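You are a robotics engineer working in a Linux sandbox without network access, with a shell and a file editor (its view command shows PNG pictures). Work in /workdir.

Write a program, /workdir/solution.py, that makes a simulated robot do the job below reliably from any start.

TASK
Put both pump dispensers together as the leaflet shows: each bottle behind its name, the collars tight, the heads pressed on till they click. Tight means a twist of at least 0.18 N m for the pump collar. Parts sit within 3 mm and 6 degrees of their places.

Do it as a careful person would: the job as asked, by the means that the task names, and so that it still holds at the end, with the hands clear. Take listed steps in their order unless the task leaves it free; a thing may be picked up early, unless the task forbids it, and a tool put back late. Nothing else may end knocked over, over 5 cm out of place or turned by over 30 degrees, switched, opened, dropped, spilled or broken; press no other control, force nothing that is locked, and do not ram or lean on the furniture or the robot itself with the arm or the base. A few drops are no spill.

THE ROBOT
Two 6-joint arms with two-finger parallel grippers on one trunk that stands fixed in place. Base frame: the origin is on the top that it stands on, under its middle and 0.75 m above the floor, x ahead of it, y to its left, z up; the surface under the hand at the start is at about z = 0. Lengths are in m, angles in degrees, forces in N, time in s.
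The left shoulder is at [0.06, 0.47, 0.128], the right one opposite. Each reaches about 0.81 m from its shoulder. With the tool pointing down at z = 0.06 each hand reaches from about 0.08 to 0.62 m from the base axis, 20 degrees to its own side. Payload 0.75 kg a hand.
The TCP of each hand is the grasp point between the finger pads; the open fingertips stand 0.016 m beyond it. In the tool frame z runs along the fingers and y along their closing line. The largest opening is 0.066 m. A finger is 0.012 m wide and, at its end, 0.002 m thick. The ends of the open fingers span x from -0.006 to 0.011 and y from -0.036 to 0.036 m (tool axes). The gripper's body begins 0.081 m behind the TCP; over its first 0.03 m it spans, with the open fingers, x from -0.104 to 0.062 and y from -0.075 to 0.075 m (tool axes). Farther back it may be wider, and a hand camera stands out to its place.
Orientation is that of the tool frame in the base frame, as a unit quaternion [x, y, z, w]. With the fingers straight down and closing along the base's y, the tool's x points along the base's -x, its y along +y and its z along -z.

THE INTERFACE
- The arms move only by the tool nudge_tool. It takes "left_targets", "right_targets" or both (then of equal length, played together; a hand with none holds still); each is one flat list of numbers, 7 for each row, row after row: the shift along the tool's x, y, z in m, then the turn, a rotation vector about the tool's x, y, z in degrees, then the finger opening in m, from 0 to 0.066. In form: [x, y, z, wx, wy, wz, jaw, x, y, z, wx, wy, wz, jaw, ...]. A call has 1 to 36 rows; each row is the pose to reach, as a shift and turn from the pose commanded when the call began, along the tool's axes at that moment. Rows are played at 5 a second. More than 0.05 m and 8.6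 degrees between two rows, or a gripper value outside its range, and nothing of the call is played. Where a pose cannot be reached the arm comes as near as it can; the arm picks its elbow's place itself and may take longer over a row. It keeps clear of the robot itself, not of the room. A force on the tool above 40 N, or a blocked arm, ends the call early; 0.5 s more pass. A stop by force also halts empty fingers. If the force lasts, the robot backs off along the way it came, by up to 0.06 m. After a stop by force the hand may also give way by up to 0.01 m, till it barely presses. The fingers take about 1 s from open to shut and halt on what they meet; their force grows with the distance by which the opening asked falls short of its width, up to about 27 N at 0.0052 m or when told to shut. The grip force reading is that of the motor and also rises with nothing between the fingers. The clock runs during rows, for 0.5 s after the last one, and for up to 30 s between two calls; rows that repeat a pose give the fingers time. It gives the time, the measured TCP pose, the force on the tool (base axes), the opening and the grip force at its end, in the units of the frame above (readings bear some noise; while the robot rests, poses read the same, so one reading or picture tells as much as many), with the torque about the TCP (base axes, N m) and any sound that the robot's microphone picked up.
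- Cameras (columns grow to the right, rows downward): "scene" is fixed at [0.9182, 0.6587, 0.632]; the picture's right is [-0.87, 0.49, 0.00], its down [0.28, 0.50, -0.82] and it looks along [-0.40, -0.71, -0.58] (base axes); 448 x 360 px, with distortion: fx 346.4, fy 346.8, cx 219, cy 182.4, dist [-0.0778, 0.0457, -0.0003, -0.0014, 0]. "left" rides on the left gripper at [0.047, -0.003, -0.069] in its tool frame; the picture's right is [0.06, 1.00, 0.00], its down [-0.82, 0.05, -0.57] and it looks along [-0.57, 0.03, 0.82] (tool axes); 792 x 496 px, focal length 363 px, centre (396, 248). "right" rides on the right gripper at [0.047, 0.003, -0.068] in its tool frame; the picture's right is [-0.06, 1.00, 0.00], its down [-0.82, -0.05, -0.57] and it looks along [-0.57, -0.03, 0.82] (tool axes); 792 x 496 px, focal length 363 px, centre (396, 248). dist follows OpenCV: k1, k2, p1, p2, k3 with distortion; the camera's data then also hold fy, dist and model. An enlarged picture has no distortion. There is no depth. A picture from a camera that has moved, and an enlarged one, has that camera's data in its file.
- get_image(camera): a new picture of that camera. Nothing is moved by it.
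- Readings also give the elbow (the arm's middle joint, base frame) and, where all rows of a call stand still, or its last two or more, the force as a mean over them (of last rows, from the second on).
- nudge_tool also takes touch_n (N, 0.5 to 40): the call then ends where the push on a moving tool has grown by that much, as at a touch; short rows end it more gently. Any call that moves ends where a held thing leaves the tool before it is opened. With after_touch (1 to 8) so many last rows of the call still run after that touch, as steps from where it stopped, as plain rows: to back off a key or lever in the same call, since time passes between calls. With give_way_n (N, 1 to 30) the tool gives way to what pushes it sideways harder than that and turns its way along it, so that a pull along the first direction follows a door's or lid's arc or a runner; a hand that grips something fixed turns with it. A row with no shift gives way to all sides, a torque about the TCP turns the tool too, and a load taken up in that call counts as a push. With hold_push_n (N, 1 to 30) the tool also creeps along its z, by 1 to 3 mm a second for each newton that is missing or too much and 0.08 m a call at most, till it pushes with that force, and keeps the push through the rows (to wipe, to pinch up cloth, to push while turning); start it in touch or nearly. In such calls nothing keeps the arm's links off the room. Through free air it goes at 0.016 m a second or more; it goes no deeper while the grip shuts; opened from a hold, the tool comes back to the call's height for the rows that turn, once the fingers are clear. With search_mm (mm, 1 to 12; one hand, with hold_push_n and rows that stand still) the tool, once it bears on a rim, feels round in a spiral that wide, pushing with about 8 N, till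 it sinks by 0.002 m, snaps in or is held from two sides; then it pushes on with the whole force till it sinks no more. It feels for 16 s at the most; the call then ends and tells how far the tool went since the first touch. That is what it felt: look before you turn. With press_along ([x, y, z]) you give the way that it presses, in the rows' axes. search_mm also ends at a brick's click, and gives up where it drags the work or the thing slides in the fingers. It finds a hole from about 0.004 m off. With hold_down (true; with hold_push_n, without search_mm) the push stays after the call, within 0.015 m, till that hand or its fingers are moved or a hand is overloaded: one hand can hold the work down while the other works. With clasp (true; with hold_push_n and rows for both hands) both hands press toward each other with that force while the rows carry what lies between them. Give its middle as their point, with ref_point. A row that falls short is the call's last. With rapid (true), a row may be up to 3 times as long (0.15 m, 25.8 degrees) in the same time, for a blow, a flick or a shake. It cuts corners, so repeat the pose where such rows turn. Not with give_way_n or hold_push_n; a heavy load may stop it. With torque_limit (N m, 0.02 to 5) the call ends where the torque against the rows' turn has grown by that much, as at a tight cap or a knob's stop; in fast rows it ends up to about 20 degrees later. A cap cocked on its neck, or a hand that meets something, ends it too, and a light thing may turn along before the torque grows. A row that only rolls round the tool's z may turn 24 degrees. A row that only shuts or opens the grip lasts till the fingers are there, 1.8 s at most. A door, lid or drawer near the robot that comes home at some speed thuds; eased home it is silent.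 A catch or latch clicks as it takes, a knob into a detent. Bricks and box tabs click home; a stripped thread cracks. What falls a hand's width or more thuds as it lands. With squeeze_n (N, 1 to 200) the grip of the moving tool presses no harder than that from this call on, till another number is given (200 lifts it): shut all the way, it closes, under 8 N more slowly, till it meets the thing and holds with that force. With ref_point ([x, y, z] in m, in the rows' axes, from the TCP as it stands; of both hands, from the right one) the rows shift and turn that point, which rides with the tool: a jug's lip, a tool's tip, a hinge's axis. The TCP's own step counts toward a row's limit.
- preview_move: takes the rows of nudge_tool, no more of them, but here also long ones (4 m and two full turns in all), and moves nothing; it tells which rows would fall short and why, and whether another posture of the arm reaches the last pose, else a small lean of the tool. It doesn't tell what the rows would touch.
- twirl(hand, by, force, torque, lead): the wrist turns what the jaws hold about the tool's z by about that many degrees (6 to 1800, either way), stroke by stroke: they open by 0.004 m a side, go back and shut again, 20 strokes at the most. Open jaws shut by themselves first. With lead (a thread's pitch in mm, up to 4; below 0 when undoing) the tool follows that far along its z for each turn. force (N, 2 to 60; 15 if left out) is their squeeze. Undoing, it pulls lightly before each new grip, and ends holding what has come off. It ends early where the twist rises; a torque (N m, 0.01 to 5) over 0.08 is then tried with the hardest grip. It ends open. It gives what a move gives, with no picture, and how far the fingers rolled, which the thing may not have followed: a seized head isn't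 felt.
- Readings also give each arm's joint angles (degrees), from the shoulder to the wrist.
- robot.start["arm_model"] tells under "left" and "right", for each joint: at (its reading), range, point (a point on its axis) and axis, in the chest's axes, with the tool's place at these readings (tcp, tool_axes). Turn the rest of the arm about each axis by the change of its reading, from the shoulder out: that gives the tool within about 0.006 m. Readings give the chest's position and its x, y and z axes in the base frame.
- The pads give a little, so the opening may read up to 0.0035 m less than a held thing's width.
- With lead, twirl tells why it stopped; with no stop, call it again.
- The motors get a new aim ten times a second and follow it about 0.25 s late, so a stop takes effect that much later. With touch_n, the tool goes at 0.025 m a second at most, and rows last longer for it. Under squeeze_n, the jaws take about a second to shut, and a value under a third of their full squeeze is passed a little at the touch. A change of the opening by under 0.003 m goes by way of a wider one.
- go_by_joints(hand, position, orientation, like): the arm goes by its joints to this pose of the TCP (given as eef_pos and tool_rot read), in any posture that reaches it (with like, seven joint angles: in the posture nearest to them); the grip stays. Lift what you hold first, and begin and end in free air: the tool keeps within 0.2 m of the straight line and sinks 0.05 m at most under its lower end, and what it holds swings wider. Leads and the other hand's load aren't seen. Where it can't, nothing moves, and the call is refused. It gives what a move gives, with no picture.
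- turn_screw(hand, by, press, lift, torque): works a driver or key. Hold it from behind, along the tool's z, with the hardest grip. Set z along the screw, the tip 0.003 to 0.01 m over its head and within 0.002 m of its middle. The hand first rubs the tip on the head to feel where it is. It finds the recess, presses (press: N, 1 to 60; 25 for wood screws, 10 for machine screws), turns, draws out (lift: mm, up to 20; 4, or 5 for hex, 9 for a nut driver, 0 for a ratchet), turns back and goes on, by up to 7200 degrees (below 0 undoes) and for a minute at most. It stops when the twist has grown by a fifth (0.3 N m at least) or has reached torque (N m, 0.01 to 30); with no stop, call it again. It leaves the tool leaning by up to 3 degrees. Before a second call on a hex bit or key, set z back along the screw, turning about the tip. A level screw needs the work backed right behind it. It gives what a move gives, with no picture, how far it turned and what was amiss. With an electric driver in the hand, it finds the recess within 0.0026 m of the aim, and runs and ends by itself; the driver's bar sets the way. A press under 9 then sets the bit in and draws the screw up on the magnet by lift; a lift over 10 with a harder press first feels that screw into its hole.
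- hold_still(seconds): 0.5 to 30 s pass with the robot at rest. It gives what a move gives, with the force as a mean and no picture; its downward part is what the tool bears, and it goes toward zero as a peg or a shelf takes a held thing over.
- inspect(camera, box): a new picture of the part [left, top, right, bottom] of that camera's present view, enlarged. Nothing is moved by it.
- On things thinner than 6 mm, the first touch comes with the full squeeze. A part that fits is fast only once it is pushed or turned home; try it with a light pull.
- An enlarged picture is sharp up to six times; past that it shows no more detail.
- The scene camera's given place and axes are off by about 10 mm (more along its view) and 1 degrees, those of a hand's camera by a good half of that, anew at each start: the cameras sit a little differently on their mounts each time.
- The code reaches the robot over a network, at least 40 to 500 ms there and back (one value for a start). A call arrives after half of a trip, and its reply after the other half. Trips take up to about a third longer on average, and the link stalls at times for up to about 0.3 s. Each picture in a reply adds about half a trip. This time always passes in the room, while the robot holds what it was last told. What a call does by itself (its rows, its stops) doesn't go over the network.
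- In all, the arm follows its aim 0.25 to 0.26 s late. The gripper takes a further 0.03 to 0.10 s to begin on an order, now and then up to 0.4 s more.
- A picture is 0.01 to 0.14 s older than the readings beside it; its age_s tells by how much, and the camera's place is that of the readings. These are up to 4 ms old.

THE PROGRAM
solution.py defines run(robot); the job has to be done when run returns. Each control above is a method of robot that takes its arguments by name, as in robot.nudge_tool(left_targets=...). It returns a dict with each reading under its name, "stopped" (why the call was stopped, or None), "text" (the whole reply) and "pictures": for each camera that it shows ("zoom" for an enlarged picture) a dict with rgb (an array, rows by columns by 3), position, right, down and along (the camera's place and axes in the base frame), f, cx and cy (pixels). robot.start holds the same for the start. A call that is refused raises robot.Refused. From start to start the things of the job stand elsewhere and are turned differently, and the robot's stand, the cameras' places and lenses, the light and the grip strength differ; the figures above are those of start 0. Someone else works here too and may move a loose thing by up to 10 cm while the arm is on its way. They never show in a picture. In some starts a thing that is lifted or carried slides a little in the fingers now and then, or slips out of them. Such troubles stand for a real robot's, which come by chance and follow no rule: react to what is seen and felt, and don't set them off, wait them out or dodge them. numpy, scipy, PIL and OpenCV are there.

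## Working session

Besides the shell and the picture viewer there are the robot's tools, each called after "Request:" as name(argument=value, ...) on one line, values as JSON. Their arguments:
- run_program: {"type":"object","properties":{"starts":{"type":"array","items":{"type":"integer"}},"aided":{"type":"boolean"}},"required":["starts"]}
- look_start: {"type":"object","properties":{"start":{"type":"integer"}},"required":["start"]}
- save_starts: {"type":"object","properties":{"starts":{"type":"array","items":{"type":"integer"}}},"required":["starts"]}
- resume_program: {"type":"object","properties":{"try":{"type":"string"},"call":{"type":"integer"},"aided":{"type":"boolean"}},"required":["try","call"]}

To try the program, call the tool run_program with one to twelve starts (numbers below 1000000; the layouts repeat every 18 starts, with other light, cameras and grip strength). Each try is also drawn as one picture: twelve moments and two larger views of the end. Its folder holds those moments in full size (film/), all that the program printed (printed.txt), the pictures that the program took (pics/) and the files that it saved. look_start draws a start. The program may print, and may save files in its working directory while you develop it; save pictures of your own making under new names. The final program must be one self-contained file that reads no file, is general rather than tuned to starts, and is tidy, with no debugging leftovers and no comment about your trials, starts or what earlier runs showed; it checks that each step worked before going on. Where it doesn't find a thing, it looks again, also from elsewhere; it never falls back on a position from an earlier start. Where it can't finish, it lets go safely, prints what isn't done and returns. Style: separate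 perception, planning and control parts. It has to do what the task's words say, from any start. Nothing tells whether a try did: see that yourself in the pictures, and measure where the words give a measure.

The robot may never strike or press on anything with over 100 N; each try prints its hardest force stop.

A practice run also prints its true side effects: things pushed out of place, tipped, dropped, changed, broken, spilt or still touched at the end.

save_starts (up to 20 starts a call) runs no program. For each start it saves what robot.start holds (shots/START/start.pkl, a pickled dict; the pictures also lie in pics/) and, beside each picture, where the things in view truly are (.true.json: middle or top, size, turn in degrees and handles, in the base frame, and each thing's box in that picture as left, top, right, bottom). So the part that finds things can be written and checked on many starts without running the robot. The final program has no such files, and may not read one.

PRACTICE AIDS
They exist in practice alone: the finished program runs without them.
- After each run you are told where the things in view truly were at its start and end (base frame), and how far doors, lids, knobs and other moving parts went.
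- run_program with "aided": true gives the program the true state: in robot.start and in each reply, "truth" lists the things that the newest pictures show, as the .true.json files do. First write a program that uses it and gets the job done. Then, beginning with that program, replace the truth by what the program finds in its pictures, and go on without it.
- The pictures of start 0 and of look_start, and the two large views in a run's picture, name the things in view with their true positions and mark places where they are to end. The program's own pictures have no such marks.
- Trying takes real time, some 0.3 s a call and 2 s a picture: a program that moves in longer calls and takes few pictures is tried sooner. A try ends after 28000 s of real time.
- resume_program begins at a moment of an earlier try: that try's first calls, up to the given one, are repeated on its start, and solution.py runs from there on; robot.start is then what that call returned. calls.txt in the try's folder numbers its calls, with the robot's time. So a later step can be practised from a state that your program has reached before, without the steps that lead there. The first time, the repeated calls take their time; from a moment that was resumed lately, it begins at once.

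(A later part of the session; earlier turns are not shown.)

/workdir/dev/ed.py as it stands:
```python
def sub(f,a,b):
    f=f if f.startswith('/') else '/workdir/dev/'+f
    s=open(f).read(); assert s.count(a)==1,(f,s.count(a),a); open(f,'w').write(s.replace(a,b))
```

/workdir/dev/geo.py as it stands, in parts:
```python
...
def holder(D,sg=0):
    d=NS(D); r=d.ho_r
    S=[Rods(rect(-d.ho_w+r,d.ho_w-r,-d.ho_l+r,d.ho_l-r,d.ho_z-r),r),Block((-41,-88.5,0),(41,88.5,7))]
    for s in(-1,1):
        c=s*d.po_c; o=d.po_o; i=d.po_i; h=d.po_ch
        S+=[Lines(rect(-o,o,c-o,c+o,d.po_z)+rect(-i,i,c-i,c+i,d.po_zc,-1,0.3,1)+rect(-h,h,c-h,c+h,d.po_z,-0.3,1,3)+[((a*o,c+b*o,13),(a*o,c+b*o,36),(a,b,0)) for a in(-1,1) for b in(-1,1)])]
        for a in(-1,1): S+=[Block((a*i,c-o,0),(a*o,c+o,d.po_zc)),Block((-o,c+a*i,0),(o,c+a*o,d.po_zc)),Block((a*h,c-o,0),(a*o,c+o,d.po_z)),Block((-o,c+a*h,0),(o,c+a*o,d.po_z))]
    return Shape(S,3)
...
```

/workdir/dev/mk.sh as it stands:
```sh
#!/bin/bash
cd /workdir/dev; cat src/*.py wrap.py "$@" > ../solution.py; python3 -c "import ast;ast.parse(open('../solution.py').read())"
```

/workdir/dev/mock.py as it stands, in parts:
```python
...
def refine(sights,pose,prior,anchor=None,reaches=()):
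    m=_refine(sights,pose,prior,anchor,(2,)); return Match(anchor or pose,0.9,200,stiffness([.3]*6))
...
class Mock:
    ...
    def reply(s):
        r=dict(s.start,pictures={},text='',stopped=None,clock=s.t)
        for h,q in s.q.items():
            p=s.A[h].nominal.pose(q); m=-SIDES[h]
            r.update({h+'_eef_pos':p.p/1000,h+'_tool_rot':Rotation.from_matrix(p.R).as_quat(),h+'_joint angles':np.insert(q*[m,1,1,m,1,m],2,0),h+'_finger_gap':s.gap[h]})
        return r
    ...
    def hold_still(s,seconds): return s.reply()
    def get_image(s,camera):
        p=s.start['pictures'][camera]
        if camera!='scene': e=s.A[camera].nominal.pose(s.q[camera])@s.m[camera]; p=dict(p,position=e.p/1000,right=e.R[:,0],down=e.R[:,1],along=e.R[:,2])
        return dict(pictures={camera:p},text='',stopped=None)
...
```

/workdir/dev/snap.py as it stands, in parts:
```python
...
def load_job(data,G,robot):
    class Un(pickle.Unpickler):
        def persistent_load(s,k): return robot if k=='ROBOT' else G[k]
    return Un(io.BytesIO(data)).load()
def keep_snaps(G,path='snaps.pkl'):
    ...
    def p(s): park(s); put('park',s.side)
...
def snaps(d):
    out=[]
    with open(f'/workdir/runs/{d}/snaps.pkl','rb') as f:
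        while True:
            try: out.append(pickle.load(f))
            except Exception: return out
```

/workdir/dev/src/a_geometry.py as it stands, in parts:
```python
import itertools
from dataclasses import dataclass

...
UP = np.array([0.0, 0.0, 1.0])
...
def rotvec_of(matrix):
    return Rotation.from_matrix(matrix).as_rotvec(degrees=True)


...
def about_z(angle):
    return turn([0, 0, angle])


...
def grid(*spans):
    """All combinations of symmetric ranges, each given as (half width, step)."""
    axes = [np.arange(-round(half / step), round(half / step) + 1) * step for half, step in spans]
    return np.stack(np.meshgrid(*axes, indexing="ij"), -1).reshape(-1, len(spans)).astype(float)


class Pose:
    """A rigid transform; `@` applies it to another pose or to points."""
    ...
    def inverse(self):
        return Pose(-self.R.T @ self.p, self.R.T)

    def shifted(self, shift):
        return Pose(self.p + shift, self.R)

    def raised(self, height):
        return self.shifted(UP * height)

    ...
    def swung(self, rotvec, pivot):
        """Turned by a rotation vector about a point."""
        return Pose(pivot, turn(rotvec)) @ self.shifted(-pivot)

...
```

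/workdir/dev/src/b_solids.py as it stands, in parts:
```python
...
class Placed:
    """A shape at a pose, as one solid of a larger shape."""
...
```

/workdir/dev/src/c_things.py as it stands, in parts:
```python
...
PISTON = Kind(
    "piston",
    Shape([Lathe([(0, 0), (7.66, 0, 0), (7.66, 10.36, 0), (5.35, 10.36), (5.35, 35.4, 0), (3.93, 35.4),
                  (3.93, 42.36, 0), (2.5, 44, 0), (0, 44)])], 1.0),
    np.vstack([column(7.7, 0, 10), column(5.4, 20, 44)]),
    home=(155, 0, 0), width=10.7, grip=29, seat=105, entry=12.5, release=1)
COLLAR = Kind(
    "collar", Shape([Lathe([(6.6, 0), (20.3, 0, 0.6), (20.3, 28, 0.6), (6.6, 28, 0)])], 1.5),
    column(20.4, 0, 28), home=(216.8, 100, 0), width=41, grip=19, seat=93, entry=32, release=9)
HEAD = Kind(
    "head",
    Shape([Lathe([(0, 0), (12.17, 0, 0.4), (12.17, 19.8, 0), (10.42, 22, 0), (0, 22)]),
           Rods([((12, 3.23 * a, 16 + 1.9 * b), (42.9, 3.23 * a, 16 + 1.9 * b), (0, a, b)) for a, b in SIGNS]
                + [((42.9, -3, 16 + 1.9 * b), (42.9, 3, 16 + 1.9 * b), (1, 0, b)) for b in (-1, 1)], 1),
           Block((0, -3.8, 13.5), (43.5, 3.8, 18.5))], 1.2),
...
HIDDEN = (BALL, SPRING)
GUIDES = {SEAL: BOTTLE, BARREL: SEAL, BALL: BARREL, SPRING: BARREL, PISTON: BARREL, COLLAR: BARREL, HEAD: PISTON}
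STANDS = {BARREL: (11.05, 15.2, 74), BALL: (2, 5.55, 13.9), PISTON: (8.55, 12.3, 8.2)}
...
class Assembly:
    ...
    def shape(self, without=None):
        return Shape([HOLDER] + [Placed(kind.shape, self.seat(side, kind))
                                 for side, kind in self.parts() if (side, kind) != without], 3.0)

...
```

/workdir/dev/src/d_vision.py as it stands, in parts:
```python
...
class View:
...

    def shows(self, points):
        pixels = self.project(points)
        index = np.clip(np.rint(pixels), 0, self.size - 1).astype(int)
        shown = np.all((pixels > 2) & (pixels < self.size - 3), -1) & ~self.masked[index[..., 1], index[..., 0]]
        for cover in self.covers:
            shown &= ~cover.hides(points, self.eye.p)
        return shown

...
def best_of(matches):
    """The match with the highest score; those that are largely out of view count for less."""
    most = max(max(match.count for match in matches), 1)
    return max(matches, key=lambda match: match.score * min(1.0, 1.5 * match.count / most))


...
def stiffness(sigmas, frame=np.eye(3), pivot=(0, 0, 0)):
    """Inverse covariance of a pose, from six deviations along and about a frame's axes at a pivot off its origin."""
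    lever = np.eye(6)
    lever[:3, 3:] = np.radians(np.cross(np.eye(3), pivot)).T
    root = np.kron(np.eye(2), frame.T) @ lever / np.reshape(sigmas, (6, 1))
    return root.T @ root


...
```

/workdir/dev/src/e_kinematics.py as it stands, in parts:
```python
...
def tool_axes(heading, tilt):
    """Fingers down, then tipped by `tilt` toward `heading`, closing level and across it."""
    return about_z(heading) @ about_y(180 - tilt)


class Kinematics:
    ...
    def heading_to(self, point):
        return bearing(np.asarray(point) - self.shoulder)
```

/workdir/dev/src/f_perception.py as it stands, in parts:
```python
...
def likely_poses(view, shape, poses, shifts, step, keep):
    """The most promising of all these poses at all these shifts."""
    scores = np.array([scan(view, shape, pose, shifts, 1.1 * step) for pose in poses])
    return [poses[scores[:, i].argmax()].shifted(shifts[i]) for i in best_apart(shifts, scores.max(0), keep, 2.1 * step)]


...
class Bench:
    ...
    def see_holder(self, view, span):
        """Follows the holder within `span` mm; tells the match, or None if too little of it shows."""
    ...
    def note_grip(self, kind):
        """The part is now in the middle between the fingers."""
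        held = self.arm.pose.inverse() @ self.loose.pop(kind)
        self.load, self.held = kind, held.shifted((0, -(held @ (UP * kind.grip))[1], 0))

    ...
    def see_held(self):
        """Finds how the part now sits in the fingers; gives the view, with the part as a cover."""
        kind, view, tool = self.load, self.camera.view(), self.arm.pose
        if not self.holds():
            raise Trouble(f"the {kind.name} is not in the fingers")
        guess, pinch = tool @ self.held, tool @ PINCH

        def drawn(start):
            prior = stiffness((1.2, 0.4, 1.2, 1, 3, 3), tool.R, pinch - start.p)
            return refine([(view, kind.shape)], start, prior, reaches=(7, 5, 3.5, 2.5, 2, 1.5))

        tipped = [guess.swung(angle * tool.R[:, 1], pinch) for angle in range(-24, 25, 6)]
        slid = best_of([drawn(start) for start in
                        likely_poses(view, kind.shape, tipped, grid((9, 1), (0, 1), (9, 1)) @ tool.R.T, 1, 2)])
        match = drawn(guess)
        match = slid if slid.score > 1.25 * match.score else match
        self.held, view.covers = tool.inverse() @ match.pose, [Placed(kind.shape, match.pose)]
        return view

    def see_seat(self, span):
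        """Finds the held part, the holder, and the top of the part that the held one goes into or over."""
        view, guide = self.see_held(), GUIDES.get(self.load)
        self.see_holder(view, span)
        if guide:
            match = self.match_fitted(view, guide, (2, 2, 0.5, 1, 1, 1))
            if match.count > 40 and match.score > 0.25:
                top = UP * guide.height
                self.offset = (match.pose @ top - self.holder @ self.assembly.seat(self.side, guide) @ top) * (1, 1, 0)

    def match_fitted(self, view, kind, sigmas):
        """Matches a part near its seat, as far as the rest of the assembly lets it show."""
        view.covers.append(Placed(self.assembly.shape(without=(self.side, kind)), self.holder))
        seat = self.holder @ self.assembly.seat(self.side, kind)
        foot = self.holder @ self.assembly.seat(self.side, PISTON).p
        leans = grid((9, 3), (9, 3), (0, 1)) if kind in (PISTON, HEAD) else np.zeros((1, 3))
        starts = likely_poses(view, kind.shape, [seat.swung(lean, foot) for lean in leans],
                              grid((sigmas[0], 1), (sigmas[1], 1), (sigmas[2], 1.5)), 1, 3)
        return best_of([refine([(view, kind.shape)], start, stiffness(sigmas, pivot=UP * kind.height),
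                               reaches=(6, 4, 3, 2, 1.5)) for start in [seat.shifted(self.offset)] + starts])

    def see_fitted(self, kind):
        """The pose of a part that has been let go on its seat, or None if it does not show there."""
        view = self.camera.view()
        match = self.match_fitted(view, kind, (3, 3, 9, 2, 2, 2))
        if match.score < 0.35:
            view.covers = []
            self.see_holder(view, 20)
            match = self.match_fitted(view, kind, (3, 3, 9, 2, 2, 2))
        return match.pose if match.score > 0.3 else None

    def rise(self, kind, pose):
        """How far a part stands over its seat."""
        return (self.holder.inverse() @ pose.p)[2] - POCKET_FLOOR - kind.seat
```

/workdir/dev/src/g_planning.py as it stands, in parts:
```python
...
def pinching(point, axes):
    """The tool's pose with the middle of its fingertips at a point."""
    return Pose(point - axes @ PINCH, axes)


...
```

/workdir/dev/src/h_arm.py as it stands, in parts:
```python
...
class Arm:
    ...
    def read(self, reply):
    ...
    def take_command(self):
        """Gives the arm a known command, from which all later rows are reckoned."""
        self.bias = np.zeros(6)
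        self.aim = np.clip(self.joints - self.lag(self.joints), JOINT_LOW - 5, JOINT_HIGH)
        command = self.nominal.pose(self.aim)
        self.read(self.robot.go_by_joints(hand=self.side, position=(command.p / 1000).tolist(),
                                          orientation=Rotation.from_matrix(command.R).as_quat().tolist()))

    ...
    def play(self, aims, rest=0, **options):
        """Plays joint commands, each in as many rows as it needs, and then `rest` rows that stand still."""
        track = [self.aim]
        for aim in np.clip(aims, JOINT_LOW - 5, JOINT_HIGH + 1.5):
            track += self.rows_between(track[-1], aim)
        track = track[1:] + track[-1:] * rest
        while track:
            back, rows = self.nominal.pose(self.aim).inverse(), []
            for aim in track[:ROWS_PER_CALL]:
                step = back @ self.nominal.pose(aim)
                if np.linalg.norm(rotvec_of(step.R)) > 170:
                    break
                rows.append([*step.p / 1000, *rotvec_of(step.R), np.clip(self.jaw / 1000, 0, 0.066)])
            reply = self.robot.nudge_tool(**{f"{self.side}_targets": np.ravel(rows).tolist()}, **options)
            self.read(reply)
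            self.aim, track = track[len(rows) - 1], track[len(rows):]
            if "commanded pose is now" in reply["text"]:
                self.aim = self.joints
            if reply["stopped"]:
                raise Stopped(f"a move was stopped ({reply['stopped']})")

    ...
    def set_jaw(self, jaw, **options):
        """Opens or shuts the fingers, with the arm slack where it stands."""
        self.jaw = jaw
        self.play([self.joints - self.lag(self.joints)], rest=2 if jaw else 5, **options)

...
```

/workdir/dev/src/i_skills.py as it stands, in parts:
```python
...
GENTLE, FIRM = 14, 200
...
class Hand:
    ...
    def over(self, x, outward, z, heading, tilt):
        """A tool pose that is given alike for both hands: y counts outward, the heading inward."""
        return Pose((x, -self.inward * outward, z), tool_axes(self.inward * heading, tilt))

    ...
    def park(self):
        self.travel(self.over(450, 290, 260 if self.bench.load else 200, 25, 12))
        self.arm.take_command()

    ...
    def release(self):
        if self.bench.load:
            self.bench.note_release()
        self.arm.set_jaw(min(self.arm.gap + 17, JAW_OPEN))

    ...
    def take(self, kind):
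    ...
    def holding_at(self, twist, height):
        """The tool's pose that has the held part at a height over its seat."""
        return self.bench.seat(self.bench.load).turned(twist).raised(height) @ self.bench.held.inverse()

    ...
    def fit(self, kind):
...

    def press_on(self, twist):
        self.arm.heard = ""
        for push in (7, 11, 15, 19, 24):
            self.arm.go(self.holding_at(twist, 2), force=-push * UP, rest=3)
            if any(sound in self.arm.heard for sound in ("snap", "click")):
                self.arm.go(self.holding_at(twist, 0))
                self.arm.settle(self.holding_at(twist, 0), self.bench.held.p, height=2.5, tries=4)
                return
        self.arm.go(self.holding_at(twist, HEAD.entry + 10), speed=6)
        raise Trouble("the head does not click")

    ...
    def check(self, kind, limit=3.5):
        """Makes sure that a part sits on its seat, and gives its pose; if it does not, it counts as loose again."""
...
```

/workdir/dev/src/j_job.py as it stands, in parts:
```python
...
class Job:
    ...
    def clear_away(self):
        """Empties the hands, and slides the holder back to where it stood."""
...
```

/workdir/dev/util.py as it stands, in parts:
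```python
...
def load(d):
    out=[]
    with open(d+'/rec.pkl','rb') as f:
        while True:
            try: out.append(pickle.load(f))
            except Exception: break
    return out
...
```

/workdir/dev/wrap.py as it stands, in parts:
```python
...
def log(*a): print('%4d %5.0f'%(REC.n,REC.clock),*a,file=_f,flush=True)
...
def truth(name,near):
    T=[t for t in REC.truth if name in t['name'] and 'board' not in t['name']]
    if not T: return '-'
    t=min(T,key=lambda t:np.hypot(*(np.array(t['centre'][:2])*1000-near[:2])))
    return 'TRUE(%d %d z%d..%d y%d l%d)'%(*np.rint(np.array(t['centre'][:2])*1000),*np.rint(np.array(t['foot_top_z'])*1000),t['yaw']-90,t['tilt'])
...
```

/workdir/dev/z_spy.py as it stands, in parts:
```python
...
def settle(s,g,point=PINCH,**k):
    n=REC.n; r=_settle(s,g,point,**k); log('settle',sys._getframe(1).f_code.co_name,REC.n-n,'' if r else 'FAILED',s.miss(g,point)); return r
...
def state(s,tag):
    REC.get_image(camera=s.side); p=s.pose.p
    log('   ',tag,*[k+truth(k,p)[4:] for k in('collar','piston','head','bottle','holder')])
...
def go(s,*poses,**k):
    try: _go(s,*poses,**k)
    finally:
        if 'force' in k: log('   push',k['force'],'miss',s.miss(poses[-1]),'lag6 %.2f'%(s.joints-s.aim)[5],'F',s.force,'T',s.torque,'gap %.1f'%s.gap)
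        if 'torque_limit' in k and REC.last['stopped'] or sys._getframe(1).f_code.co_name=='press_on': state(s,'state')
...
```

```bash
cd /workdir/dev && python3 - <<'E'
from ed import sub
f='src/f_perception.py'
sub('src/a_geometry.py','import itertools\n','import copy\nimport itertools\n')
sub('src/c_things.py','HEAD: PISTON}','HEAD: COLLAR}')
sub('src/d_vision.py','''    def shows(self, points):''','''    def covered_by(self, solid):
        view = copy.copy(self)
        view.covers = self.covers + [solid]
        return view

    def shows(self, points):''')
sub(f,'''        tipped = [guess.swung(angle * tool.R[:, 1], pinch) for angle in range(-24, 25, 6)]
''','''        tipped = [(guess @ Pose(R=about_z(spin))).swung(tip * tool.R[:, 1], pinch)
                  for tip, spin in grid((24, 6), (18 * bool(kind.period), 6))]
''')
sub(f,'''        match = slid if slid.score > 1.25 * match.score else match
        self.held, view.covers = tool.inverse() @ match.pose, [Placed(kind.shape, match.pose)]
        return view
''','''        match = slid if slid.score > 1.15 * match.score else match
        self.held = tool.inverse() @ match.pose
        return view.covered_by(Placed(kind.shape, match.pose))
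''')
s=open(f).read(); a=s.index('    def see_seat'); b=s.index('    def rise')
s=s[:a]+'''    def see_seat(self, span):
        """Finds the held part, the holder, and the top of the part that the held one goes into or over."""
        view = self.see_held()
        self.see_holder(view, span)
        if self.load in GUIDES:
            self.see_axis(view, GUIDES[self.load])
        if self.load is HEAD and self.rise(HEAD, self.arm.pose @ self.held) > HEAD.entry - 1:
            self.see_stem(view)

    def rest_of(self, kind):
        return Placed(self.assembly.shape(without=(self.side, kind)), self.holder)

    def see_axis(self, view, guide):
        match, top = self.match_fitted(view, guide, (2, 2, 0.5, 1, 1, 1)), UP * guide.height
        if match.count > 40 and match.score > 0.25:
            self.offset = (match.pose @ top - self.holder @ self.assembly.seat(self.side, guide) @ top) * (1, 1, 0)

    def see_stem(self, view):
        """Moves the seat from the axis to the tip of the piston, which may lean."""
        seat, top = self.seat(PISTON), UP * PISTON.height
        match = refine([(view.covered_by(self.rest_of(PISTON)), PISTON.shape)], seat,
                       stiffness((0.4, 0.4, 0.4, 2, 2, 1), pivot=UP * 5), reaches=(8, 6, 4, 3, 2, 1.5))
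        self.offset = self.offset + (match.pose @ top - seat @ top) * (1, 1, 0)

    def match_fitted(self, view, kind, sigmas):
        """Matches a part near its seat, as far as the rest of the assembly lets it show."""
        view, seat = view.covered_by(self.rest_of(kind)), self.holder @ self.assembly.seat(self.side, kind)
        foot = self.holder @ self.assembly.seat(self.side, PISTON).p
        turns = grid(*[(9 * (kind in (PISTON, HEAD)), 3)] * 2, (10 * (kind is HEAD), 10))
        starts = likely_poses(view, kind.shape, [seat.swung(rotvec, foot) for rotvec in turns],
                              grid((sigmas[0], 1), (sigmas[1], 1), (sigmas[2], 1.5)), 1, 3)
        return best_of([refine([(view, kind.shape)], start, stiffness(sigmas, pivot=UP * kind.height),
                               reaches=(6, 4, 3, 2, 1.5)) for start in [seat.shifted(self.offset)] + starts])

    def see_fitted(self, kind):
        """The pose of a part that has been let go on its seat, or None if it does not show there."""
        view = self.camera.view()
        match = self.match_fitted(view, kind, (3, 3, 9, 2, 2, 2))
        if match.score < 0.35:
            self.see_holder(view, 20)
            match = self.match_fitted(view, kind, (3, 3, 9, 2, 2, 2))
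        if kind is HEAD:
            self.see_axis(view, COLLAR)
        return match.pose if match.score > 0.3 else None

'''+s[b:]
open(f,'w').write(s)
sub('src/h_arm.py','''                self.aim = self.joints
''','''                self.take_command()
''')
f='src/i_skills.py'
sub(f,'''    def press_on(self, twist):
        self.arm.heard = ""
''','''    def centre(self, twist, height):
        """Brings the held head, and the piston's tip in it, onto the collar's axis."""
        self.bench.see_seat(3)
        self.arm.settle(self.holding_at(twist, height), self.bench.held.p, across=0.5, height=1.5, angle=0.8)

    def press_on(self, twist):
        self.arm.heard = ""
        self.centre(twist, HEAD.release)
''')
sub(f,'''                self.arm.settle(self.holding_at(twist, 0), self.bench.held.p, height=2.5, tries=4)
                return
''','''                return self.centre(twist, 0)
''')
sub('z_spy.py',"REC.get_image(camera=s.side); p=s.pose.p","REC.get_image(camera='scene'); p=s.pose.p")
E
cat >> z_spy.py <<'E'
keep_snaps(globals())
E
sed -i 's/src\/\*.py wrap.py/src\/*.py wrap.py snap.py/' mk.sh
cat > mkres.py <<'E'
# mkres.py run n -> res.py with the snapshot after call n
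import sys,base64,zlib,pickle; from snap import *; from util import load
d,n=sys.argv[1],int(sys.argv[2]); data=[s for s in snaps(d) if s[0]==n][-1][3]
st=load('/workdir/runs/'+d)[0][4]['pictures']['scene']
open('res.py','w').write('''
import base64,zlib
def resumed(robot):
    job=load_job(zlib.decompress(base64.b64decode(%r)),globals(),robot); JOBS.append(job); robot.n=%d
    robot.start=dict(robot.start,pictures={'scene':dict(%r,rgb=np.zeros((360,448,3),np.uint8))})
    return job
'''%(base64.b64encode(zlib.compress(data)),n+1,{k:(list(map(float,v)) if hasattr(v,'__len__') else v) for k,v in st.items() if k in('position','right','down','along','f','cx','cy')}))
E
cat > x9.py <<'E'

def report(h,tag):
    b=h.bench; pose=b.see_fitted(HEAD); s=b.seat(HEAD)
    log('REPORT',tag,'off',s.inverse()@pose.p,'rot',rotvec_of(s.R.T@pose.R)); state(h.arm,'REPORT'); return pose
def regrip(h,pose,axes,lean,lift=0.):
    a,b=h.arm,h.bench
    g=pinching(pose@(UP*HEAD.grip),axes); a.go(g.raised(25),g.raised(1),speed=15,jaw=48); a.settle(g,across=1,height=1,angle=1.5,tries=4)
    a.set_jaw(0,squeeze_n=FIRM); b.loose[HEAD]=pose; h.fitted.remove(HEAD); b.note_grip(HEAD); b.see_seat(3)
    def goal(): return h.holding_at(0,lift).swung(np.array([-lean[1],lean[0],0.]),b.seat(PISTON).p)
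    a.go(goal(),speed=4); b.see_seat(3); a.settle(goal(),b.held.p,across=.5,height=1,angle=.8)
    s=b.seat(HEAD); p=a.pose@b.held; log('REPORT held','off',s.inverse()@p.p,'rot',rotvec_of(s.R.T@p.R)); state(a,'REPORT held')
    h.release(); del b.loose[HEAD]; h.fitted.append(HEAD); state(a,'REPORT open'); a.go(a.pose.raised(30),speed=15,rest=2)
    return report(h,str(lean))
def main(robot):
    job=resumed(robot); h=job.hands['left']; a,b=h.arm,h.bench
    pose=h.check(COLLAR); point=pose@(UP*19); axes=tool_axes(a.model.heading_to(point),20)
    a.go(pinching(point+UP*20,axes),pinching(point,axes),speed=15); point=b.see_fitted(COLLAR)@(UP*19); a.settle(pinching(point,axes)); a.set_jaw(0,squeeze_n=FIRM); p0=a.pose
    for ang in(0,1,1.5,2,2.5,3,4):
        a.go(p0.swung(-UP*ang,point),rest=3); log('TORQUE',ang,'turned',rotvec_of(a.pose.R@p0.R.T),'lag6 %.2f'%(a.joints-a.aim)[5],'T',a.torque,'Ttool %.2f'%(a.torque@a.pose.R[:,2])); state(a,'TORQUE')
    a.go(p0); a.set_jaw(60); h.park()
    for h in job.hands.values():
        h.take(HEAD); h.fit(HEAD); axes=h.arm.pose.R; pose=report(h,'fit')
        for lean in ([(0,0),(2,0),(4,0),(-2,0),(-4,0),(0,3),(0,-3),(0,0)] if h.side=='right' else [(0,0),(-2,0),(2,0),(-1.5,0)]):
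            pose=regrip(h,pose,axes,lean)
        h.park()
    job.clear_away()
    for h in job.hands.values(): log('REPORT end',*[k+truth(k,job.holder@job.assembly.pockets[h.side].p) for k in('collar','piston','head')])
E
python3 mkres.py 017_start4 530 && ./mk.sh z_spy.py res.py x9.py && cat mock.py | head -70; grep -n "go_by" ../runs/017_start4/calls.txt | tail -5; python3 -c "
from snap import *
print([s[:3] for s in snaps('017_start4') if s[1]=='park'][-5:])"
```

```text
440:440 695.6 s go_by_joints
531:531 895.4 s go_by_joints
565:565 934.4 s go_by_joints
594:594 969.0 s go_by_joints
608:608 995.6 s go_by_joints
[(440, 'park', 'right'), (531, 'park', 'left'), (565, 'park', 'right'), (594, 'park', 'left'), (608, 'park', 'left')]Traceback (most recent call last):
  File "/workdir/dev/mkres.py", line 3, in <module>
    d,n=sys.argv[1],int(sys.argv[2]); data=[s for s in snaps(d) if s[0]==n][-1][3]
                                           ~~~~~~~~~~~~~~~~~~~~~~~~~~~~~~~~^^^^
IndexError: list index out of range
```

```bash
cd /workdir/dev && python3 mkres.py 017_start4 531 && ./mk.sh z_spy.py res.py x9.py && cat mock.py
```

```text
# smoke test: kinematic robot, stale pictures, matches echo their guess
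import os,sys,pickle
os.environ['OMP_NUM_THREADS']=os.environ['OPENBLAS_NUM_THREADS']='1'
os.makedirs('/tmp/mock',exist_ok=True); os.chdir('/tmp/mock')
exec(compile(open('/workdir/solution.py').read(),'/workdir/solution.py','exec'))
_refine=refine
def refine(sights,pose,prior,anchor=None,reaches=()):
    m=_refine(sights,pose,prior,anchor,(2,)); return Match(anchor or pose,0.9,200,stiffness([.3]*6))
_loc=locate
def locate(view,shape,guess,span,sigmas,turns=(0,),**k):
    if span==60: guess=Pose((float(os.environ.get("X",450)),-10,0),about_z(10))
    return Match(guess,0.9,200,stiffness([.3]*6))
likely_poses=lambda view,shape,poses,*a:[poses[len(poses)//2]]
class Mock:
    class Refused(Exception): pass
    def __init__(s,n):
        s.start=pickle.load(open(f'/workdir/shots/{n}/start.pkl','rb')); s.A={h:Arm(s,h) for h in SIDES}; s.q={h:a.joints for h,a in s.A.items()}; s.cmd={}; s.gap={h:.066 for h in SIDES}; s.t=0
        s.m={h:a.pose.inverse()@eye_of(s.start['pictures'][h]) for h,a in s.A.items()}
    def to(s,h,p):
        a=s.A[h]; c=a.nominal.joints(p); assert np.linalg.norm(a.nominal.pose(c).p-p.p)<.1,'unreachable'
        s.q[h]=np.clip(s.q[h],c+a.lag(c,1),c+a.lag(c,-1))
    def reply(s):
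        r=dict(s.start,pictures={},text='',stopped=None,clock=s.t)
        for h,q in s.q.items():
            p=s.A[h].nominal.pose(q); m=-SIDES[h]
            r.update({h+'_eef_pos':p.p/1000,h+'_tool_rot':Rotation.from_matrix(p.R).as_quat(),h+'_joint angles':np.insert(q*[m,1,1,m,1,m],2,0),h+'_finger_gap':s.gap[h]})
        return r
    def go_by_joints(s,hand,position,orientation):
        s.cmd[hand]=Pose(np.array(position)*1000,Rotation.from_quat(orientation).as_matrix()); s.to(hand,s.cmd[hand]); return s.reply()
    def nudge_tool(s,**kw):
        for h in SIDES:
            if h+'_targets' in kw:
                rows=np.reshape(kw[h+'_targets'],(-1,7)); assert 0<len(rows)<=36; c=s.cmd[h]; s.t+=len(rows)*.2+.6
                for x in rows:
                    p=c@Pose(x[:3]*1000,turn(x[3:6])); d=p.step_from(s.cmd[h]); assert np.linalg.norm(d[:3])<50 and np.linalg.norm(d[3:])<8.6 and 0<=x[6]<=.066,d
                    s.cmd[h]=p; s.to(h,p); s.gap[h]=x[6]
                f=sys._getframe()
                while f and 'kind' not in f.f_locals and 'handle' not in f.f_locals: f=f.f_back
                if x[6]==0: s.gap[h]=((f.f_locals.get('handle') or f.f_locals['kind']).width-1 if f else 6)/1000
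        if 'torque_limit' in kw:
            s.k=getattr(s,'k',0)+1
            if s.k%3==0: return dict(s.reply(),stopped='torque')
        return s.reply()
    def hold_still(s,seconds): return s.reply()
    def get_image(s,camera):
        p=s.start['pictures'][camera]
        if camera!='scene': e=s.A[camera].nominal.pose(s.q[camera])@s.m[camera]; p=dict(p,position=e.p/1000,right=e.R[:,0],down=e.R[:,1],along=e.R[:,2])
        return dict(pictures={camera:p},text='',stopped=None)
    def inspect(s,camera,box): return dict(pictures={'zoom':s.get_image(camera)['pictures'][camera]},text='',stopped=None)
run(Mock(int(sys.argv[1]) if sys.argv[1:] else 3)); print(''.join(open('log.txt').readlines()[-12:]))
```

```bash
cd /workdir/dev && python3 - <<'E'
from ed import sub
sub('mock.py',"                rows=np.reshape","                if h not in s.cmd: a=JOBS[-1].hands[h].arm; s.cmd[h]=a.nominal.pose(a.aim)\n                rows=np.reshape")
sub('mock.py',"            if s.k%3==0: return dict(s.reply(),stopped='torque')\n","            if s.k%3!=1: return dict(s.reply(),stopped='torque',text='the commanded pose is now')\n        if any(f.name=='press_on' for f in traceback.extract_stack()): return dict(s.reply(),text='heard: snap')\n")
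E
python3 mock.py 0 | cut -c1-200; grep -c Traceback /tmp/mock/log.txt
```

```text
le "/workdir/solution.py", line 1012, in see_held
    raise Trouble(f"the {kind.name} is not in the fingers")
Trouble: the head is not in the fingers

    a.set_jaw(0,squeeze_n=FIRM); b.loose[HEAD]=pose; h.fitted.remove(HEAD); b.note_grip(HEAD); b.see_seat(3)
                                                                                               ~~~~~~~~~~^^^
  File "/workdir/solution.py", line 1030, in see_seat
    view = self.see_held()
  File "/workdir/solution.py", line 1852, in g
    t=time.process_time(); r=f(*a,**k); t=time.process_time()-t; x=fmt(r,*a,**k)
                             ~^^^^^^^^
  File "/workdir/solution.py", line 1012, in see_held
    raise Trouble(f"the {kind.name} is not in the fingers")
Trouble: the head is not in the fingers

 585    51 cpu 1.289436779

1
```

```bash
cd /workdir/dev && sed -i 's/^    a,b=h.arm,h.bench$/    a,b,kind=h.arm,h.bench,HEAD/' x9.py && ./mk.sh z_spy.py res.py x9.py && python3 mock.py 0 | cut -c1-200 | tail -5; grep -c Traceback /tmp/mock/log.txt
```

```text
 787   215 clear_away END [] 
 787   215 REPORT end collar- piston- head-
 787   215 REPORT end collar- piston- head-
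 787   215 cpu 5.804270694

0
```

Request:
resume_program(try="017_start4", call=531, aided=true)

```text
start 4: the program ran to its end; ended at 1203 s after 301 calls; force stops 0; side effects: none; picture: runs/018_start4/film.png
truly, at the start (base frame, m): dispenser holder middle [0.532, 0.038, 0.019], turned 88.0 degrees; soap bottle middle [0.439, -0.333, 0.06], turned 92.0 degrees; neck seal middle [0.426, -0.234, 0.013], turned -88.0 degrees; pump barrel middle [0.524, -0.331, 0.062], turned -88.0 degrees; valve ball middle [0.496, -0.232, 0.027], turned -88.0 degrees; pump spring middle [0.571, -0.229, 0.021], turned -88.0 degrees; pump piston middle [0.594, -0.328, 0.03], turned -88.0 degrees; hand rub bottle middle [0.422, 0.336, 0.06], turned 89.0 degrees; neck seal middle [0.409, 0.236, 0.013], turned -91.0 degrees; pump barrel middle [0.507, 0.333, 0.062], turned -91.0 degrees; valve ball middle [0.479, 0.234, 0.027], turned -91.0 degrees; pump spring middle [0.554, 0.232, 0.021], turned -91.0 degrees; pump piston middle [0.577, 0.332, 0.03], turned -91.0 degrees; pump collar middle [0.653, -0.227, 0.022], turned -88.0 degrees; pump head middle [0.668, -0.326, 0.019], turned 92.0 degrees; pump collar middle [0.636, 0.23, 0.022], turned -91.0 degrees
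truly, at the end (base frame, m): dispenser holder middle [0.552, 0.04, 0.019], turned 87.0 degrees; soap bottle middle [0.549, -0.005, 0.064], turned 87.0 degrees; pump piston middle [0.55, -0.005, 0.139], turned -20.0 degrees; hand rub bottle middle [0.556, 0.086, 0.064], turned 87.0 degrees; pump piston middle [0.557, 0.085, 0.139], turned -176.0 degrees; pump collar middle [0.549, -0.005, 0.119], turned -76.0 degrees; pump head middle [0.569, -0.007, 0.161], turned 84.0 degrees; pump collar middle [0.556, 0.086, 0.119], turned -137.0 degrees; pump head middle [0.574, 0.082, 0.162], turned 82.0 degrees; hand rub pump board middle [0.526, 0.283, 0.042], turned 89.0 degrees; soap pump board middle [0.543, -0.28, 0.042], turned 92.0 degrees; napkin middle [0.383, -0.464, 0.02], its own corners [[0.359, -0.443, 0.001], [0.495, -0.436, 0.02], [0.465, -0.482, 0.064], [0.242, -0.484, 0.006]], 21% lying open; checked towel middle [0.346, 0.5, 0.023], its own corners [[0.341, 0.494, 0.001], [0.275, 0.428, 0.006], [0.381, 0.494, 0.03], [0.477, 0.477, 0.001]], 20% lying open; dispenser leaflet middle [0.218, -0.043, 0.133], turned 98.0 degrees
```

```bash
cd /workdir/runs; grep -E "TORQUE|REPORT|snap|TROUBLE|Trace|state" 018_start4/log.txt | sed -E 's/bottle\([^)]*\) //; s/ z105..133//; s/ z0..38//' | awk '/TORQUE/{sub(/piston.*holder/,"holder");print;next} {sub(/holder\(.*/,""); sub(/REPORT/,""); print}' | cut -c1-150
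```

```text
 539   905 TORQUE 0 turned [-0.16 -0.11  0.02] lag6 -0.02 T [0.27 0.05 0.06] Ttool -0.01
 540   905     TORQUE collar(442 33 y-224 l0) holder(442 -13 y-1 l0)
 541   906 TORQUE 1 turned [-0.02 -0.11 -0.81] lag6 -0.48 T [-0.1  -0.26  0.09] Ttool -0.04
 542   906     TORQUE collar(442 33 y-225 l0) holder(442 -13 y-1 l0)
 543   908 TORQUE 1.5 turned [-0.15 -0.1  -1.27] lag6 -0.42 T [0.24 0.11 0.09] Ttool -0.06
 544   908     TORQUE collar(443 33 y-225 l0) holder(442 -13 y-1 l0)
 545   909 TORQUE 2 turned [-0.05  0.11 -1.69] lag6 -0.43 T [0.2  0.08 0.15] Ttool -0.12
 546   909     TORQUE collar(442 34 z106..134 y-225 l0) holder(442 -13 y-1 l0)
 547   911 TORQUE 2.5 turned [-0.14 -0.03 -1.97] lag6 -0.73 T [0.22 0.06 0.3 ] Ttool -0.25
 548   911     TORQUE collar(443 34 z105..134 y-226 l0) holder(442 -13 y-1 l0)
 549   912 TORQUE 3 turned [ 0.09  0.15 -2.31] lag6 -0.96 T [-0.1  -0.13  0.32] Ttool -0.29
 550   912     TORQUE collar(442 34 z105..134 y-226 l1) holder(442 -13 y-1 l0)
 551   914 TORQUE 4 turned [-0.26  0.08 -3.38] lag6 -0.71 T [0.21 0.05 0.39] Ttool -0.34
 552   914     TORQUE collar(443 34 z105..134 y-226 l0) holder(442 -13 y-1 l0)
 581   951    >> ['heard: snap'] None
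 582   951     state collar(441 -59 y-163 l0) piston(441 -60 z116..161 y-106 l2) head(457 -61 z151..174 y-1 l0) 
 584   952     state collar(441 -59 y-163 l0) piston(441 -59 z117..161 y-105 l2) head(457 -59 z152..174 y-1 l0) 
 590   958  fit off [-0.54 -0.46  0.04] rot [ 0.92  0.55 -0.09]
 591   958      collar(441 -59 y-163 l0) piston(441 -59 z116..161 y-105 l1) head(457 -60 z151..174 y-1 l1) 
 598   967  held off [ 0.34 -0.24 -0.  ] rot [-0.05 -0.05 -0.08]
 599   967      held collar(441 -59 y-163 l0) piston(441 -59 z117..161 y-105 l1) head(457 -59 z152..174 y-1 l0) 
 601   968      open collar(441 -59 y-163 l0) piston(441 -59 z116..161 y-105 l1) head(457 -60 z152..175 y-1 l1) 
 603   970  (0, 0) off [-1.15 -0.59  0.86] rot [ 0.45 -0.84 -0.05]
 604   970      collar(441 -59 y-163 l0) piston(441 -59 z116..161 y-105 l1) head(457 -60 z152..175 y-1 l1) 
 610   977  held off [ 0.79 -0.01  0.17] rot [-0.01  2.27 -0.61]
 611   977      held collar(441 -59 y-163 l0) piston(442 -59 z116..161 y-105 l3) head(459 -59 z150..175 y-1 l2) 
 613   979      open collar(441 -59 y-163 l0) piston(441 -59 z116..161 y-105 l1) head(457 -59 z152..174 y-1 l1) 
 615   980  (2, 0) off [-0.6  -0.4   0.69] rot [-0.03  0.44 -0.57]
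 616   980      collar(441 -59 y-163 l0) piston(441 -59 z116..161 y-105 l1) head(457 -59 z152..174 y-1 l1) 
 622   988  held off [ 2.38 -0.46 -0.38] rot [-0.45  3.91 -0.01]
 623   988      held collar(442 -59 y-163 l0) piston(443 -59 z116..162 y-105 l5) head(461 -59 z149..175 y0 l4) 
 625   991      open collar(442 -59 y-163 l0) piston(443 -58 z116..162 y-105 l8) head(462 -58 z146..176 y0 l7) 
 627   992  (4, 0) off [ 2.78  0.65 -0.06] rot [-1.87  7.38  0.14]
 628   992      collar(442 -59 y-163 l0) piston(443 -58 z116..162 y-105 l8) head(462 -58 z146..176 y0 l7) 
 636  1002  held off [-0.89 -0.34  0.52] rot [-0.35 -1.58  0.06]
 637  1002      held collar(440 -59 y-163 l1) piston(439 -59 z117..161 y-105 l1) head(455 -59 z152..175 y0 l1) 
 639  1004      open collar(441 -59 y-163 l0) piston(443 -59 z116..162 y-105 l8) head(462 -59 z147..175 y0 l6) 
 641  1005  (-2, 0) off [ 2.35 -0.11  1.12] rot [-0.53  5.83  0.05]
 642  1005      collar(441 -59 y-163 l0) piston(443 -59 z116..162 y-105 l8) head(462 -59 z147..175 y0 l6) 
 653  1018  held off [-2.19 -0.25  0.49] rot [-0.23 -3.72  0.14]
 654  1018      held collar(440 -59 y-163 l1) piston(439 -59 z117..161 y-105 l2) head(453 -59 z152..177 y-1 l4) 
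 656  1019      open collar(441 -59 y-163 l0) piston(442 -59 z116..162 y-104 l7) head(461 -59 z148..175 y1 l5) 
 658  1021  (-4, 0) off [2.67 0.12 0.31] rot [-0.73  5.48  1.55]
 659  1021      collar(441 -59 y-163 l0) piston(442 -59 z116..162 y-104 l7) head(461 -59 z148..175 y1 l5) 
 669  1033  held off [-0.15  1.79  0.86] rot [-2.51 -0.31  0.47]
 670  1033      held collar(441 -56 z105..134 y-163 l1) piston(440 -55 z117..162 y-105 l3) head(457 -54 z152..175 y-1 l2) 
 672  1034      open collar(441 -59 y-163 l0) piston(442 -58 z116..162 y-106 l8) head(460 -57 z148..176 y-1 l6) 
 674  1036  (0, 3) off [2.33 1.46 0.78] rot [-3.72  4.67 -0.7 ]
 675  1036      collar(441 -59 y-163 l0) piston(442 -58 z116..162 y-106 l8) head(460 -57 z148..176 y-1 l6) 
 685  1047  held off [ 0.49 -1.99  0.42] rot [ 3.36  0.16 -0.26]
 686  1047      held collar(441 -59 y-163 l0) piston(440 -59 z116..161 y-105 l2) head(457 -60 z151..175 y-1 l3) 
 688  1048      open collar(441 -59 y-163 l0) piston(442 -59 z116..162 y-105 l7) head(461 -59 z147..176 y-1 l6) 
 690  1050  (0, -3) off [ 2.09 -0.28  0.84] rot [2.78 6.1  0.51]
 691  1050      collar(441 -59 y-163 l0) piston(442 -59 z116..162 y-105 l7) head(461 -59 z147..176 y-1 l6) 
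 699  1060  held off [0.22 0.02 0.64] rot [ 0.15 -0.03 -0.18]
 700  1060      held collar(440 -59 y-163 l0) piston(440 -58 z116..161 y-106 l3) head(456 -58 z152..174 y-2 l0) 
 702  1061      open collar(441 -59 y-163 l0) piston(443 -59 z116..162 y-107 l8) head(461 -60 z147..176 y-3 l7) 
 704  1063  (0, 0) off [2.16 0.7  0.92] rot [ 1.58  6.65 -1.44]
 705  1063      collar(441 -59 y-163 l0) piston(443 -59 z116..162 y-107 l8) head(461 -60 z147..176 y-3 l7) 
 737  1102     state collar(442 34 y-223 l0) piston(442 35 z116..161 y-259 l3) head(459 35 z156..178 y-1 l0) 
 738  1103    >> ['heard: snap'] None
 739  1103     state collar(442 34 y-223 l0) piston(442 35 z116..161 y-259 l3) head(459 35 z151..174 y-1 l1) 
 741  1104     state collar(442 31 z105..134 y-223 l1) piston(443 31 z117..162 y-259 l2) head(460 32 z153..175 y-1 l0) 
 749  1112  fit off [0.7  1.35 0.17] rot [-1.64  1.75  0.06]
 750  1112      collar(443 34 y-224 l0) piston(444 34 z116..161 y-258 l2) head(460 34 z150..175 y0 l2) 
 762  1125  held off [ 0.32 -0.25 -0.33] rot [-0.11  0.08 -0.11]
 763  1125      held collar(443 34 y-224 l0) piston(443 33 z117..161 y-259 l1) head(459 32 z152..174 y-1 l0) 
 765  1126      open collar(443 34 y-224 l0) piston(444 33 z116..161 y-259 l2) head(460 33 z151..174 y-1 l2) 
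 767  1128  (0, 0) off [ 1.12 -0.05 -0.28] rot [-0.58  1.65 -0.35]
 768  1128      collar(443 34 y-224 l0) piston(444 33 z116..161 y-259 l2) head(460 33 z151..174 y-1 l2) 
 780  1142  held off [-1.12 -0.23 -0.57] rot [ 0.39 -1.91  0.06]
 781  1142      held collar(442 34 y-224 l0) piston(442 33 z116..161 y-259 l1) head(458 32 z152..176 y-1 l2) 
 783  1143      open collar(443 34 y-224 l0) piston(444 33 z116..161 y-259 l4) head(461 32 z151..174 y-1 l1) 
 785  1145  (-2, 0) off [ 1.65 -0.69 -0.2 ] rot [ 0.76  1.07 -0.42]
 786  1145      collar(443 34 y-224 l0) piston(444 33 z116..161 y-259 l4) head(461 32 z151..174 y-1 l1) 
 797  1157  held off [ 1.46 -0.19 -0.31] rot [0.47 1.92 0.14]
 798  1157      held collar(443 34 y-224 l0) piston(444 34 z116..161 y-259 l4) head(461 33 z150..174 y-1 l2) 
 800  1159      open collar(443 34 y-224 l0) piston(444 33 z116..161 y-259 l4) head(461 32 z150..175 y-1 l3) 
 802  1160  (2, 0) off [ 1.57 -0.2   0.22] rot [ 1.36  2.58 -0.42]
 803  1160      collar(443 34 y-224 l0) piston(444 33 z116..161 y-259 l4) head(461 32 z150..175 y-1 l3) 
 810  1169  held off [-0.91 -0.15  0.41] rot [-0.04 -1.44  0.21]
 811  1169      held collar(443 33 y-224 l0) piston(442 33 z117..162 y-259 l1) head(458 32 z153..176 y-1 l1) 
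 813  1170      open collar(443 33 y-224 l0) piston(444 33 z116..162 y-259 l5) head(461 32 z150..175 y-1 l3) 
 815  1172  (-1.5, 0) off [ 1.77 -0.71  0.2 ] rot [ 1.1   2.85 -0.44]
 816  1172      collar(443 33 y-224 l0) piston(444 33 z116..162 y-259 l5) head(461 32 z150..175 y-1 l3) 
 833  1203  end collarTRUE(549 -5 y-166 l0) pistonTRUE(550 -5 z116..162 y-110 l8) headTRUE(569 -7 z147..176 y-6 l7)
 833  1203  end collarTRUE(556 86 y-227 l0) pistonTRUE(557 85 z116..162 y-266 l5) headTRUE(574 82 z150..175 y-8 l3)
```

```bash
cd /workdir/dev && cat > x9.py <<'E'

def tr(h):
    REC.get_image(camera='scene'); p=h.bench.seat(HEAD).p
    return ' '.join(k[0]+truth(k,p)[4:] for k in('piston','head'))
def report(h,tag):
    b=h.bench; pose=b.see_fitted(HEAD); s=b.seat(HEAD)
    log('REPORT',tag,(s.inverse()@pose.p).round(1),rotvec_of(s.R.T@pose.R).round(1),tr(h)); return pose
def regrip(h,pose,axes,moves,tag,end=0.,soft=False,exact=True):
    a,b,kind=h.arm,h.bench,HEAD
    g=pinching(pose@(UP*HEAD.grip),axes); a.go(g.raised(25),g.raised(1),speed=15,jaw=48); a.settle(g,across=1.2,height=1.5,angle=1.5,tries=3)
    a.set_jaw(0,squeeze_n=FIRM); b.loose[HEAD]=pose; h.fitted.remove(HEAD); b.note_grip(HEAD); b.see_seat(3)
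    def goal(lean,lift=0,twist=0): return h.holding_at(twist,lift).swung(np.array([0,lean,0.]),b.seat(PISTON).p)
    for force,poses in moves: a.go(*[goal(*p) for p in poses],speed=4,force=-force*UP,rest=3)
    if moves: log('REPORT     after moves',a.force,tr(h))
    a.go(goal(end),speed=4)
    if exact: b.see_seat(3); a.settle(goal(end),b.held.p,across=.5,height=.8,angle=.8)
    if soft: a.set_jaw(0,squeeze_n=1)
    h.release(); del b.loose[HEAD]; h.fitted.append(HEAD); a.go(a.pose.raised(30),speed=15,rest=2)
    return report(h,tag)
R={'press':[(6,[(0,)])],
   'back':[(5,[(-2,),(-4,)]),(2,[(-2,),(0,)])],
   'tap':[(0,[(-4,2)]),(5,[(-4,-2)]),(-1,[(-4,2)]),(5,[(-4,-2)]),(-1,[(-4,2)]),(5,[(-4,-2)])],
   'twist':[(4,[(-4,),(-4,0,20),(-4,0,-20),(-4,)])],
   'hard':[(12,[(-1,),(-3,)]),(2,[(0,)])]}
def main(robot):
    job=resumed(robot)
    for h in job.hands.values():
        h.take(HEAD); h.fit(HEAD); axes=h.arm.pose.R; pose=report(h,'fit')
        robot.hold_still(seconds=25); pose=report(h,' waited')
        for name in (['back','twist','press'] if h.side=='right' else ['hard','tap','back']):
            pose=regrip(h,pose,axes,[],'tipped',5,exact=False)
            pose=regrip(h,pose,axes,R[name],name)
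            robot.hold_still(seconds=8); pose=report(h,' waited')
        h.park()
E
./mk.sh z_spy.py res.py x9.py && python3 mock.py 0 | cut -c1-200 | tail -3; grep -c Traceback /tmp/mock/log.txt
```

```text
 748   182 REPORT  waited [0. 0. 0.] [0. 0. 0.] p h
 750   185 cpu 5.698514548

0
```

Request:
resume_program(try="017_start4", call=531, aided=true)

```text
start 4: the program ran to its end; ended at 1265 s after 260 calls; force stops 0; side effects: none; picture: runs/019_start4/film.png
truly, at the start (base frame, m): dispenser holder middle [0.532, 0.038, 0.019], turned 88.0 degrees; soap bottle middle [0.439, -0.333, 0.06], turned 92.0 degrees; neck seal middle [0.426, -0.234, 0.013], turned -88.0 degrees; pump barrel middle [0.524, -0.331, 0.062], turned -88.0 degrees; valve ball middle [0.496, -0.232, 0.027], turned -88.0 degrees; pump spring middle [0.571, -0.229, 0.021], turned -88.0 degrees; pump piston middle [0.594, -0.328, 0.03], turned -88.0 degrees; hand rub bottle middle [0.422, 0.336, 0.06], turned 89.0 degrees; neck seal middle [0.409, 0.236, 0.013], turned -91.0 degrees; pump barrel middle [0.507, 0.333, 0.062], turned -91.0 degrees; valve ball middle [0.479, 0.234, 0.027], turned -91.0 degrees; pump spring middle [0.554, 0.232, 0.021], turned -91.0 degrees; pump piston middle [0.577, 0.332, 0.03], turned -91.0 degrees; pump collar middle [0.653, -0.227, 0.022], turned -88.0 degrees; pump head middle [0.668, -0.326, 0.019], turned 92.0 degrees; pump collar middle [0.636, 0.23, 0.022], turned -91.0 degrees
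truly, at the end (base frame, m): dispenser holder middle [0.442, -0.013, 0.019], turned 89.0 degrees; soap bottle middle [0.442, -0.058, 0.064], turned 89.0 degrees; pump piston middle [0.442, -0.058, 0.139], turned -17.0 degrees; hand rub bottle middle [0.443, 0.033, 0.064], turned 89.0 degrees; pump piston middle [0.444, 0.033, 0.139], turned -171.0 degrees; pump collar middle [0.442, -0.058, 0.119], turned -73.0 degrees; pump head middle [0.459, -0.059, 0.163], turned 89.0 degrees; pump collar middle [0.443, 0.033, 0.119], turned -133.0 degrees; pump head middle [0.461, 0.033, 0.163], turned 89.0 degrees; hand rub pump board middle [0.526, 0.283, 0.042], turned 89.0 degrees; soap pump board middle [0.543, -0.28, 0.042], turned 92.0 degrees; napkin middle [0.383, -0.464, 0.02], its own corners [[0.359, -0.443, 0.001], [0.495, -0.436, 0.02], [0.465, -0.482, 0.064], [0.242, -0.484, 0.006]], 21% lying open; checked towel middle [0.346, 0.5, 0.023], its own corners [[0.341, 0.494, 0.001], [0.275, 0.428, 0.006], [0.381, 0.494, 0.03], [0.477, 0.477, 0.001]], 20% lying open; dispenser leaflet middle [0.218, -0.043, 0.133], turned 98.0 degrees
```

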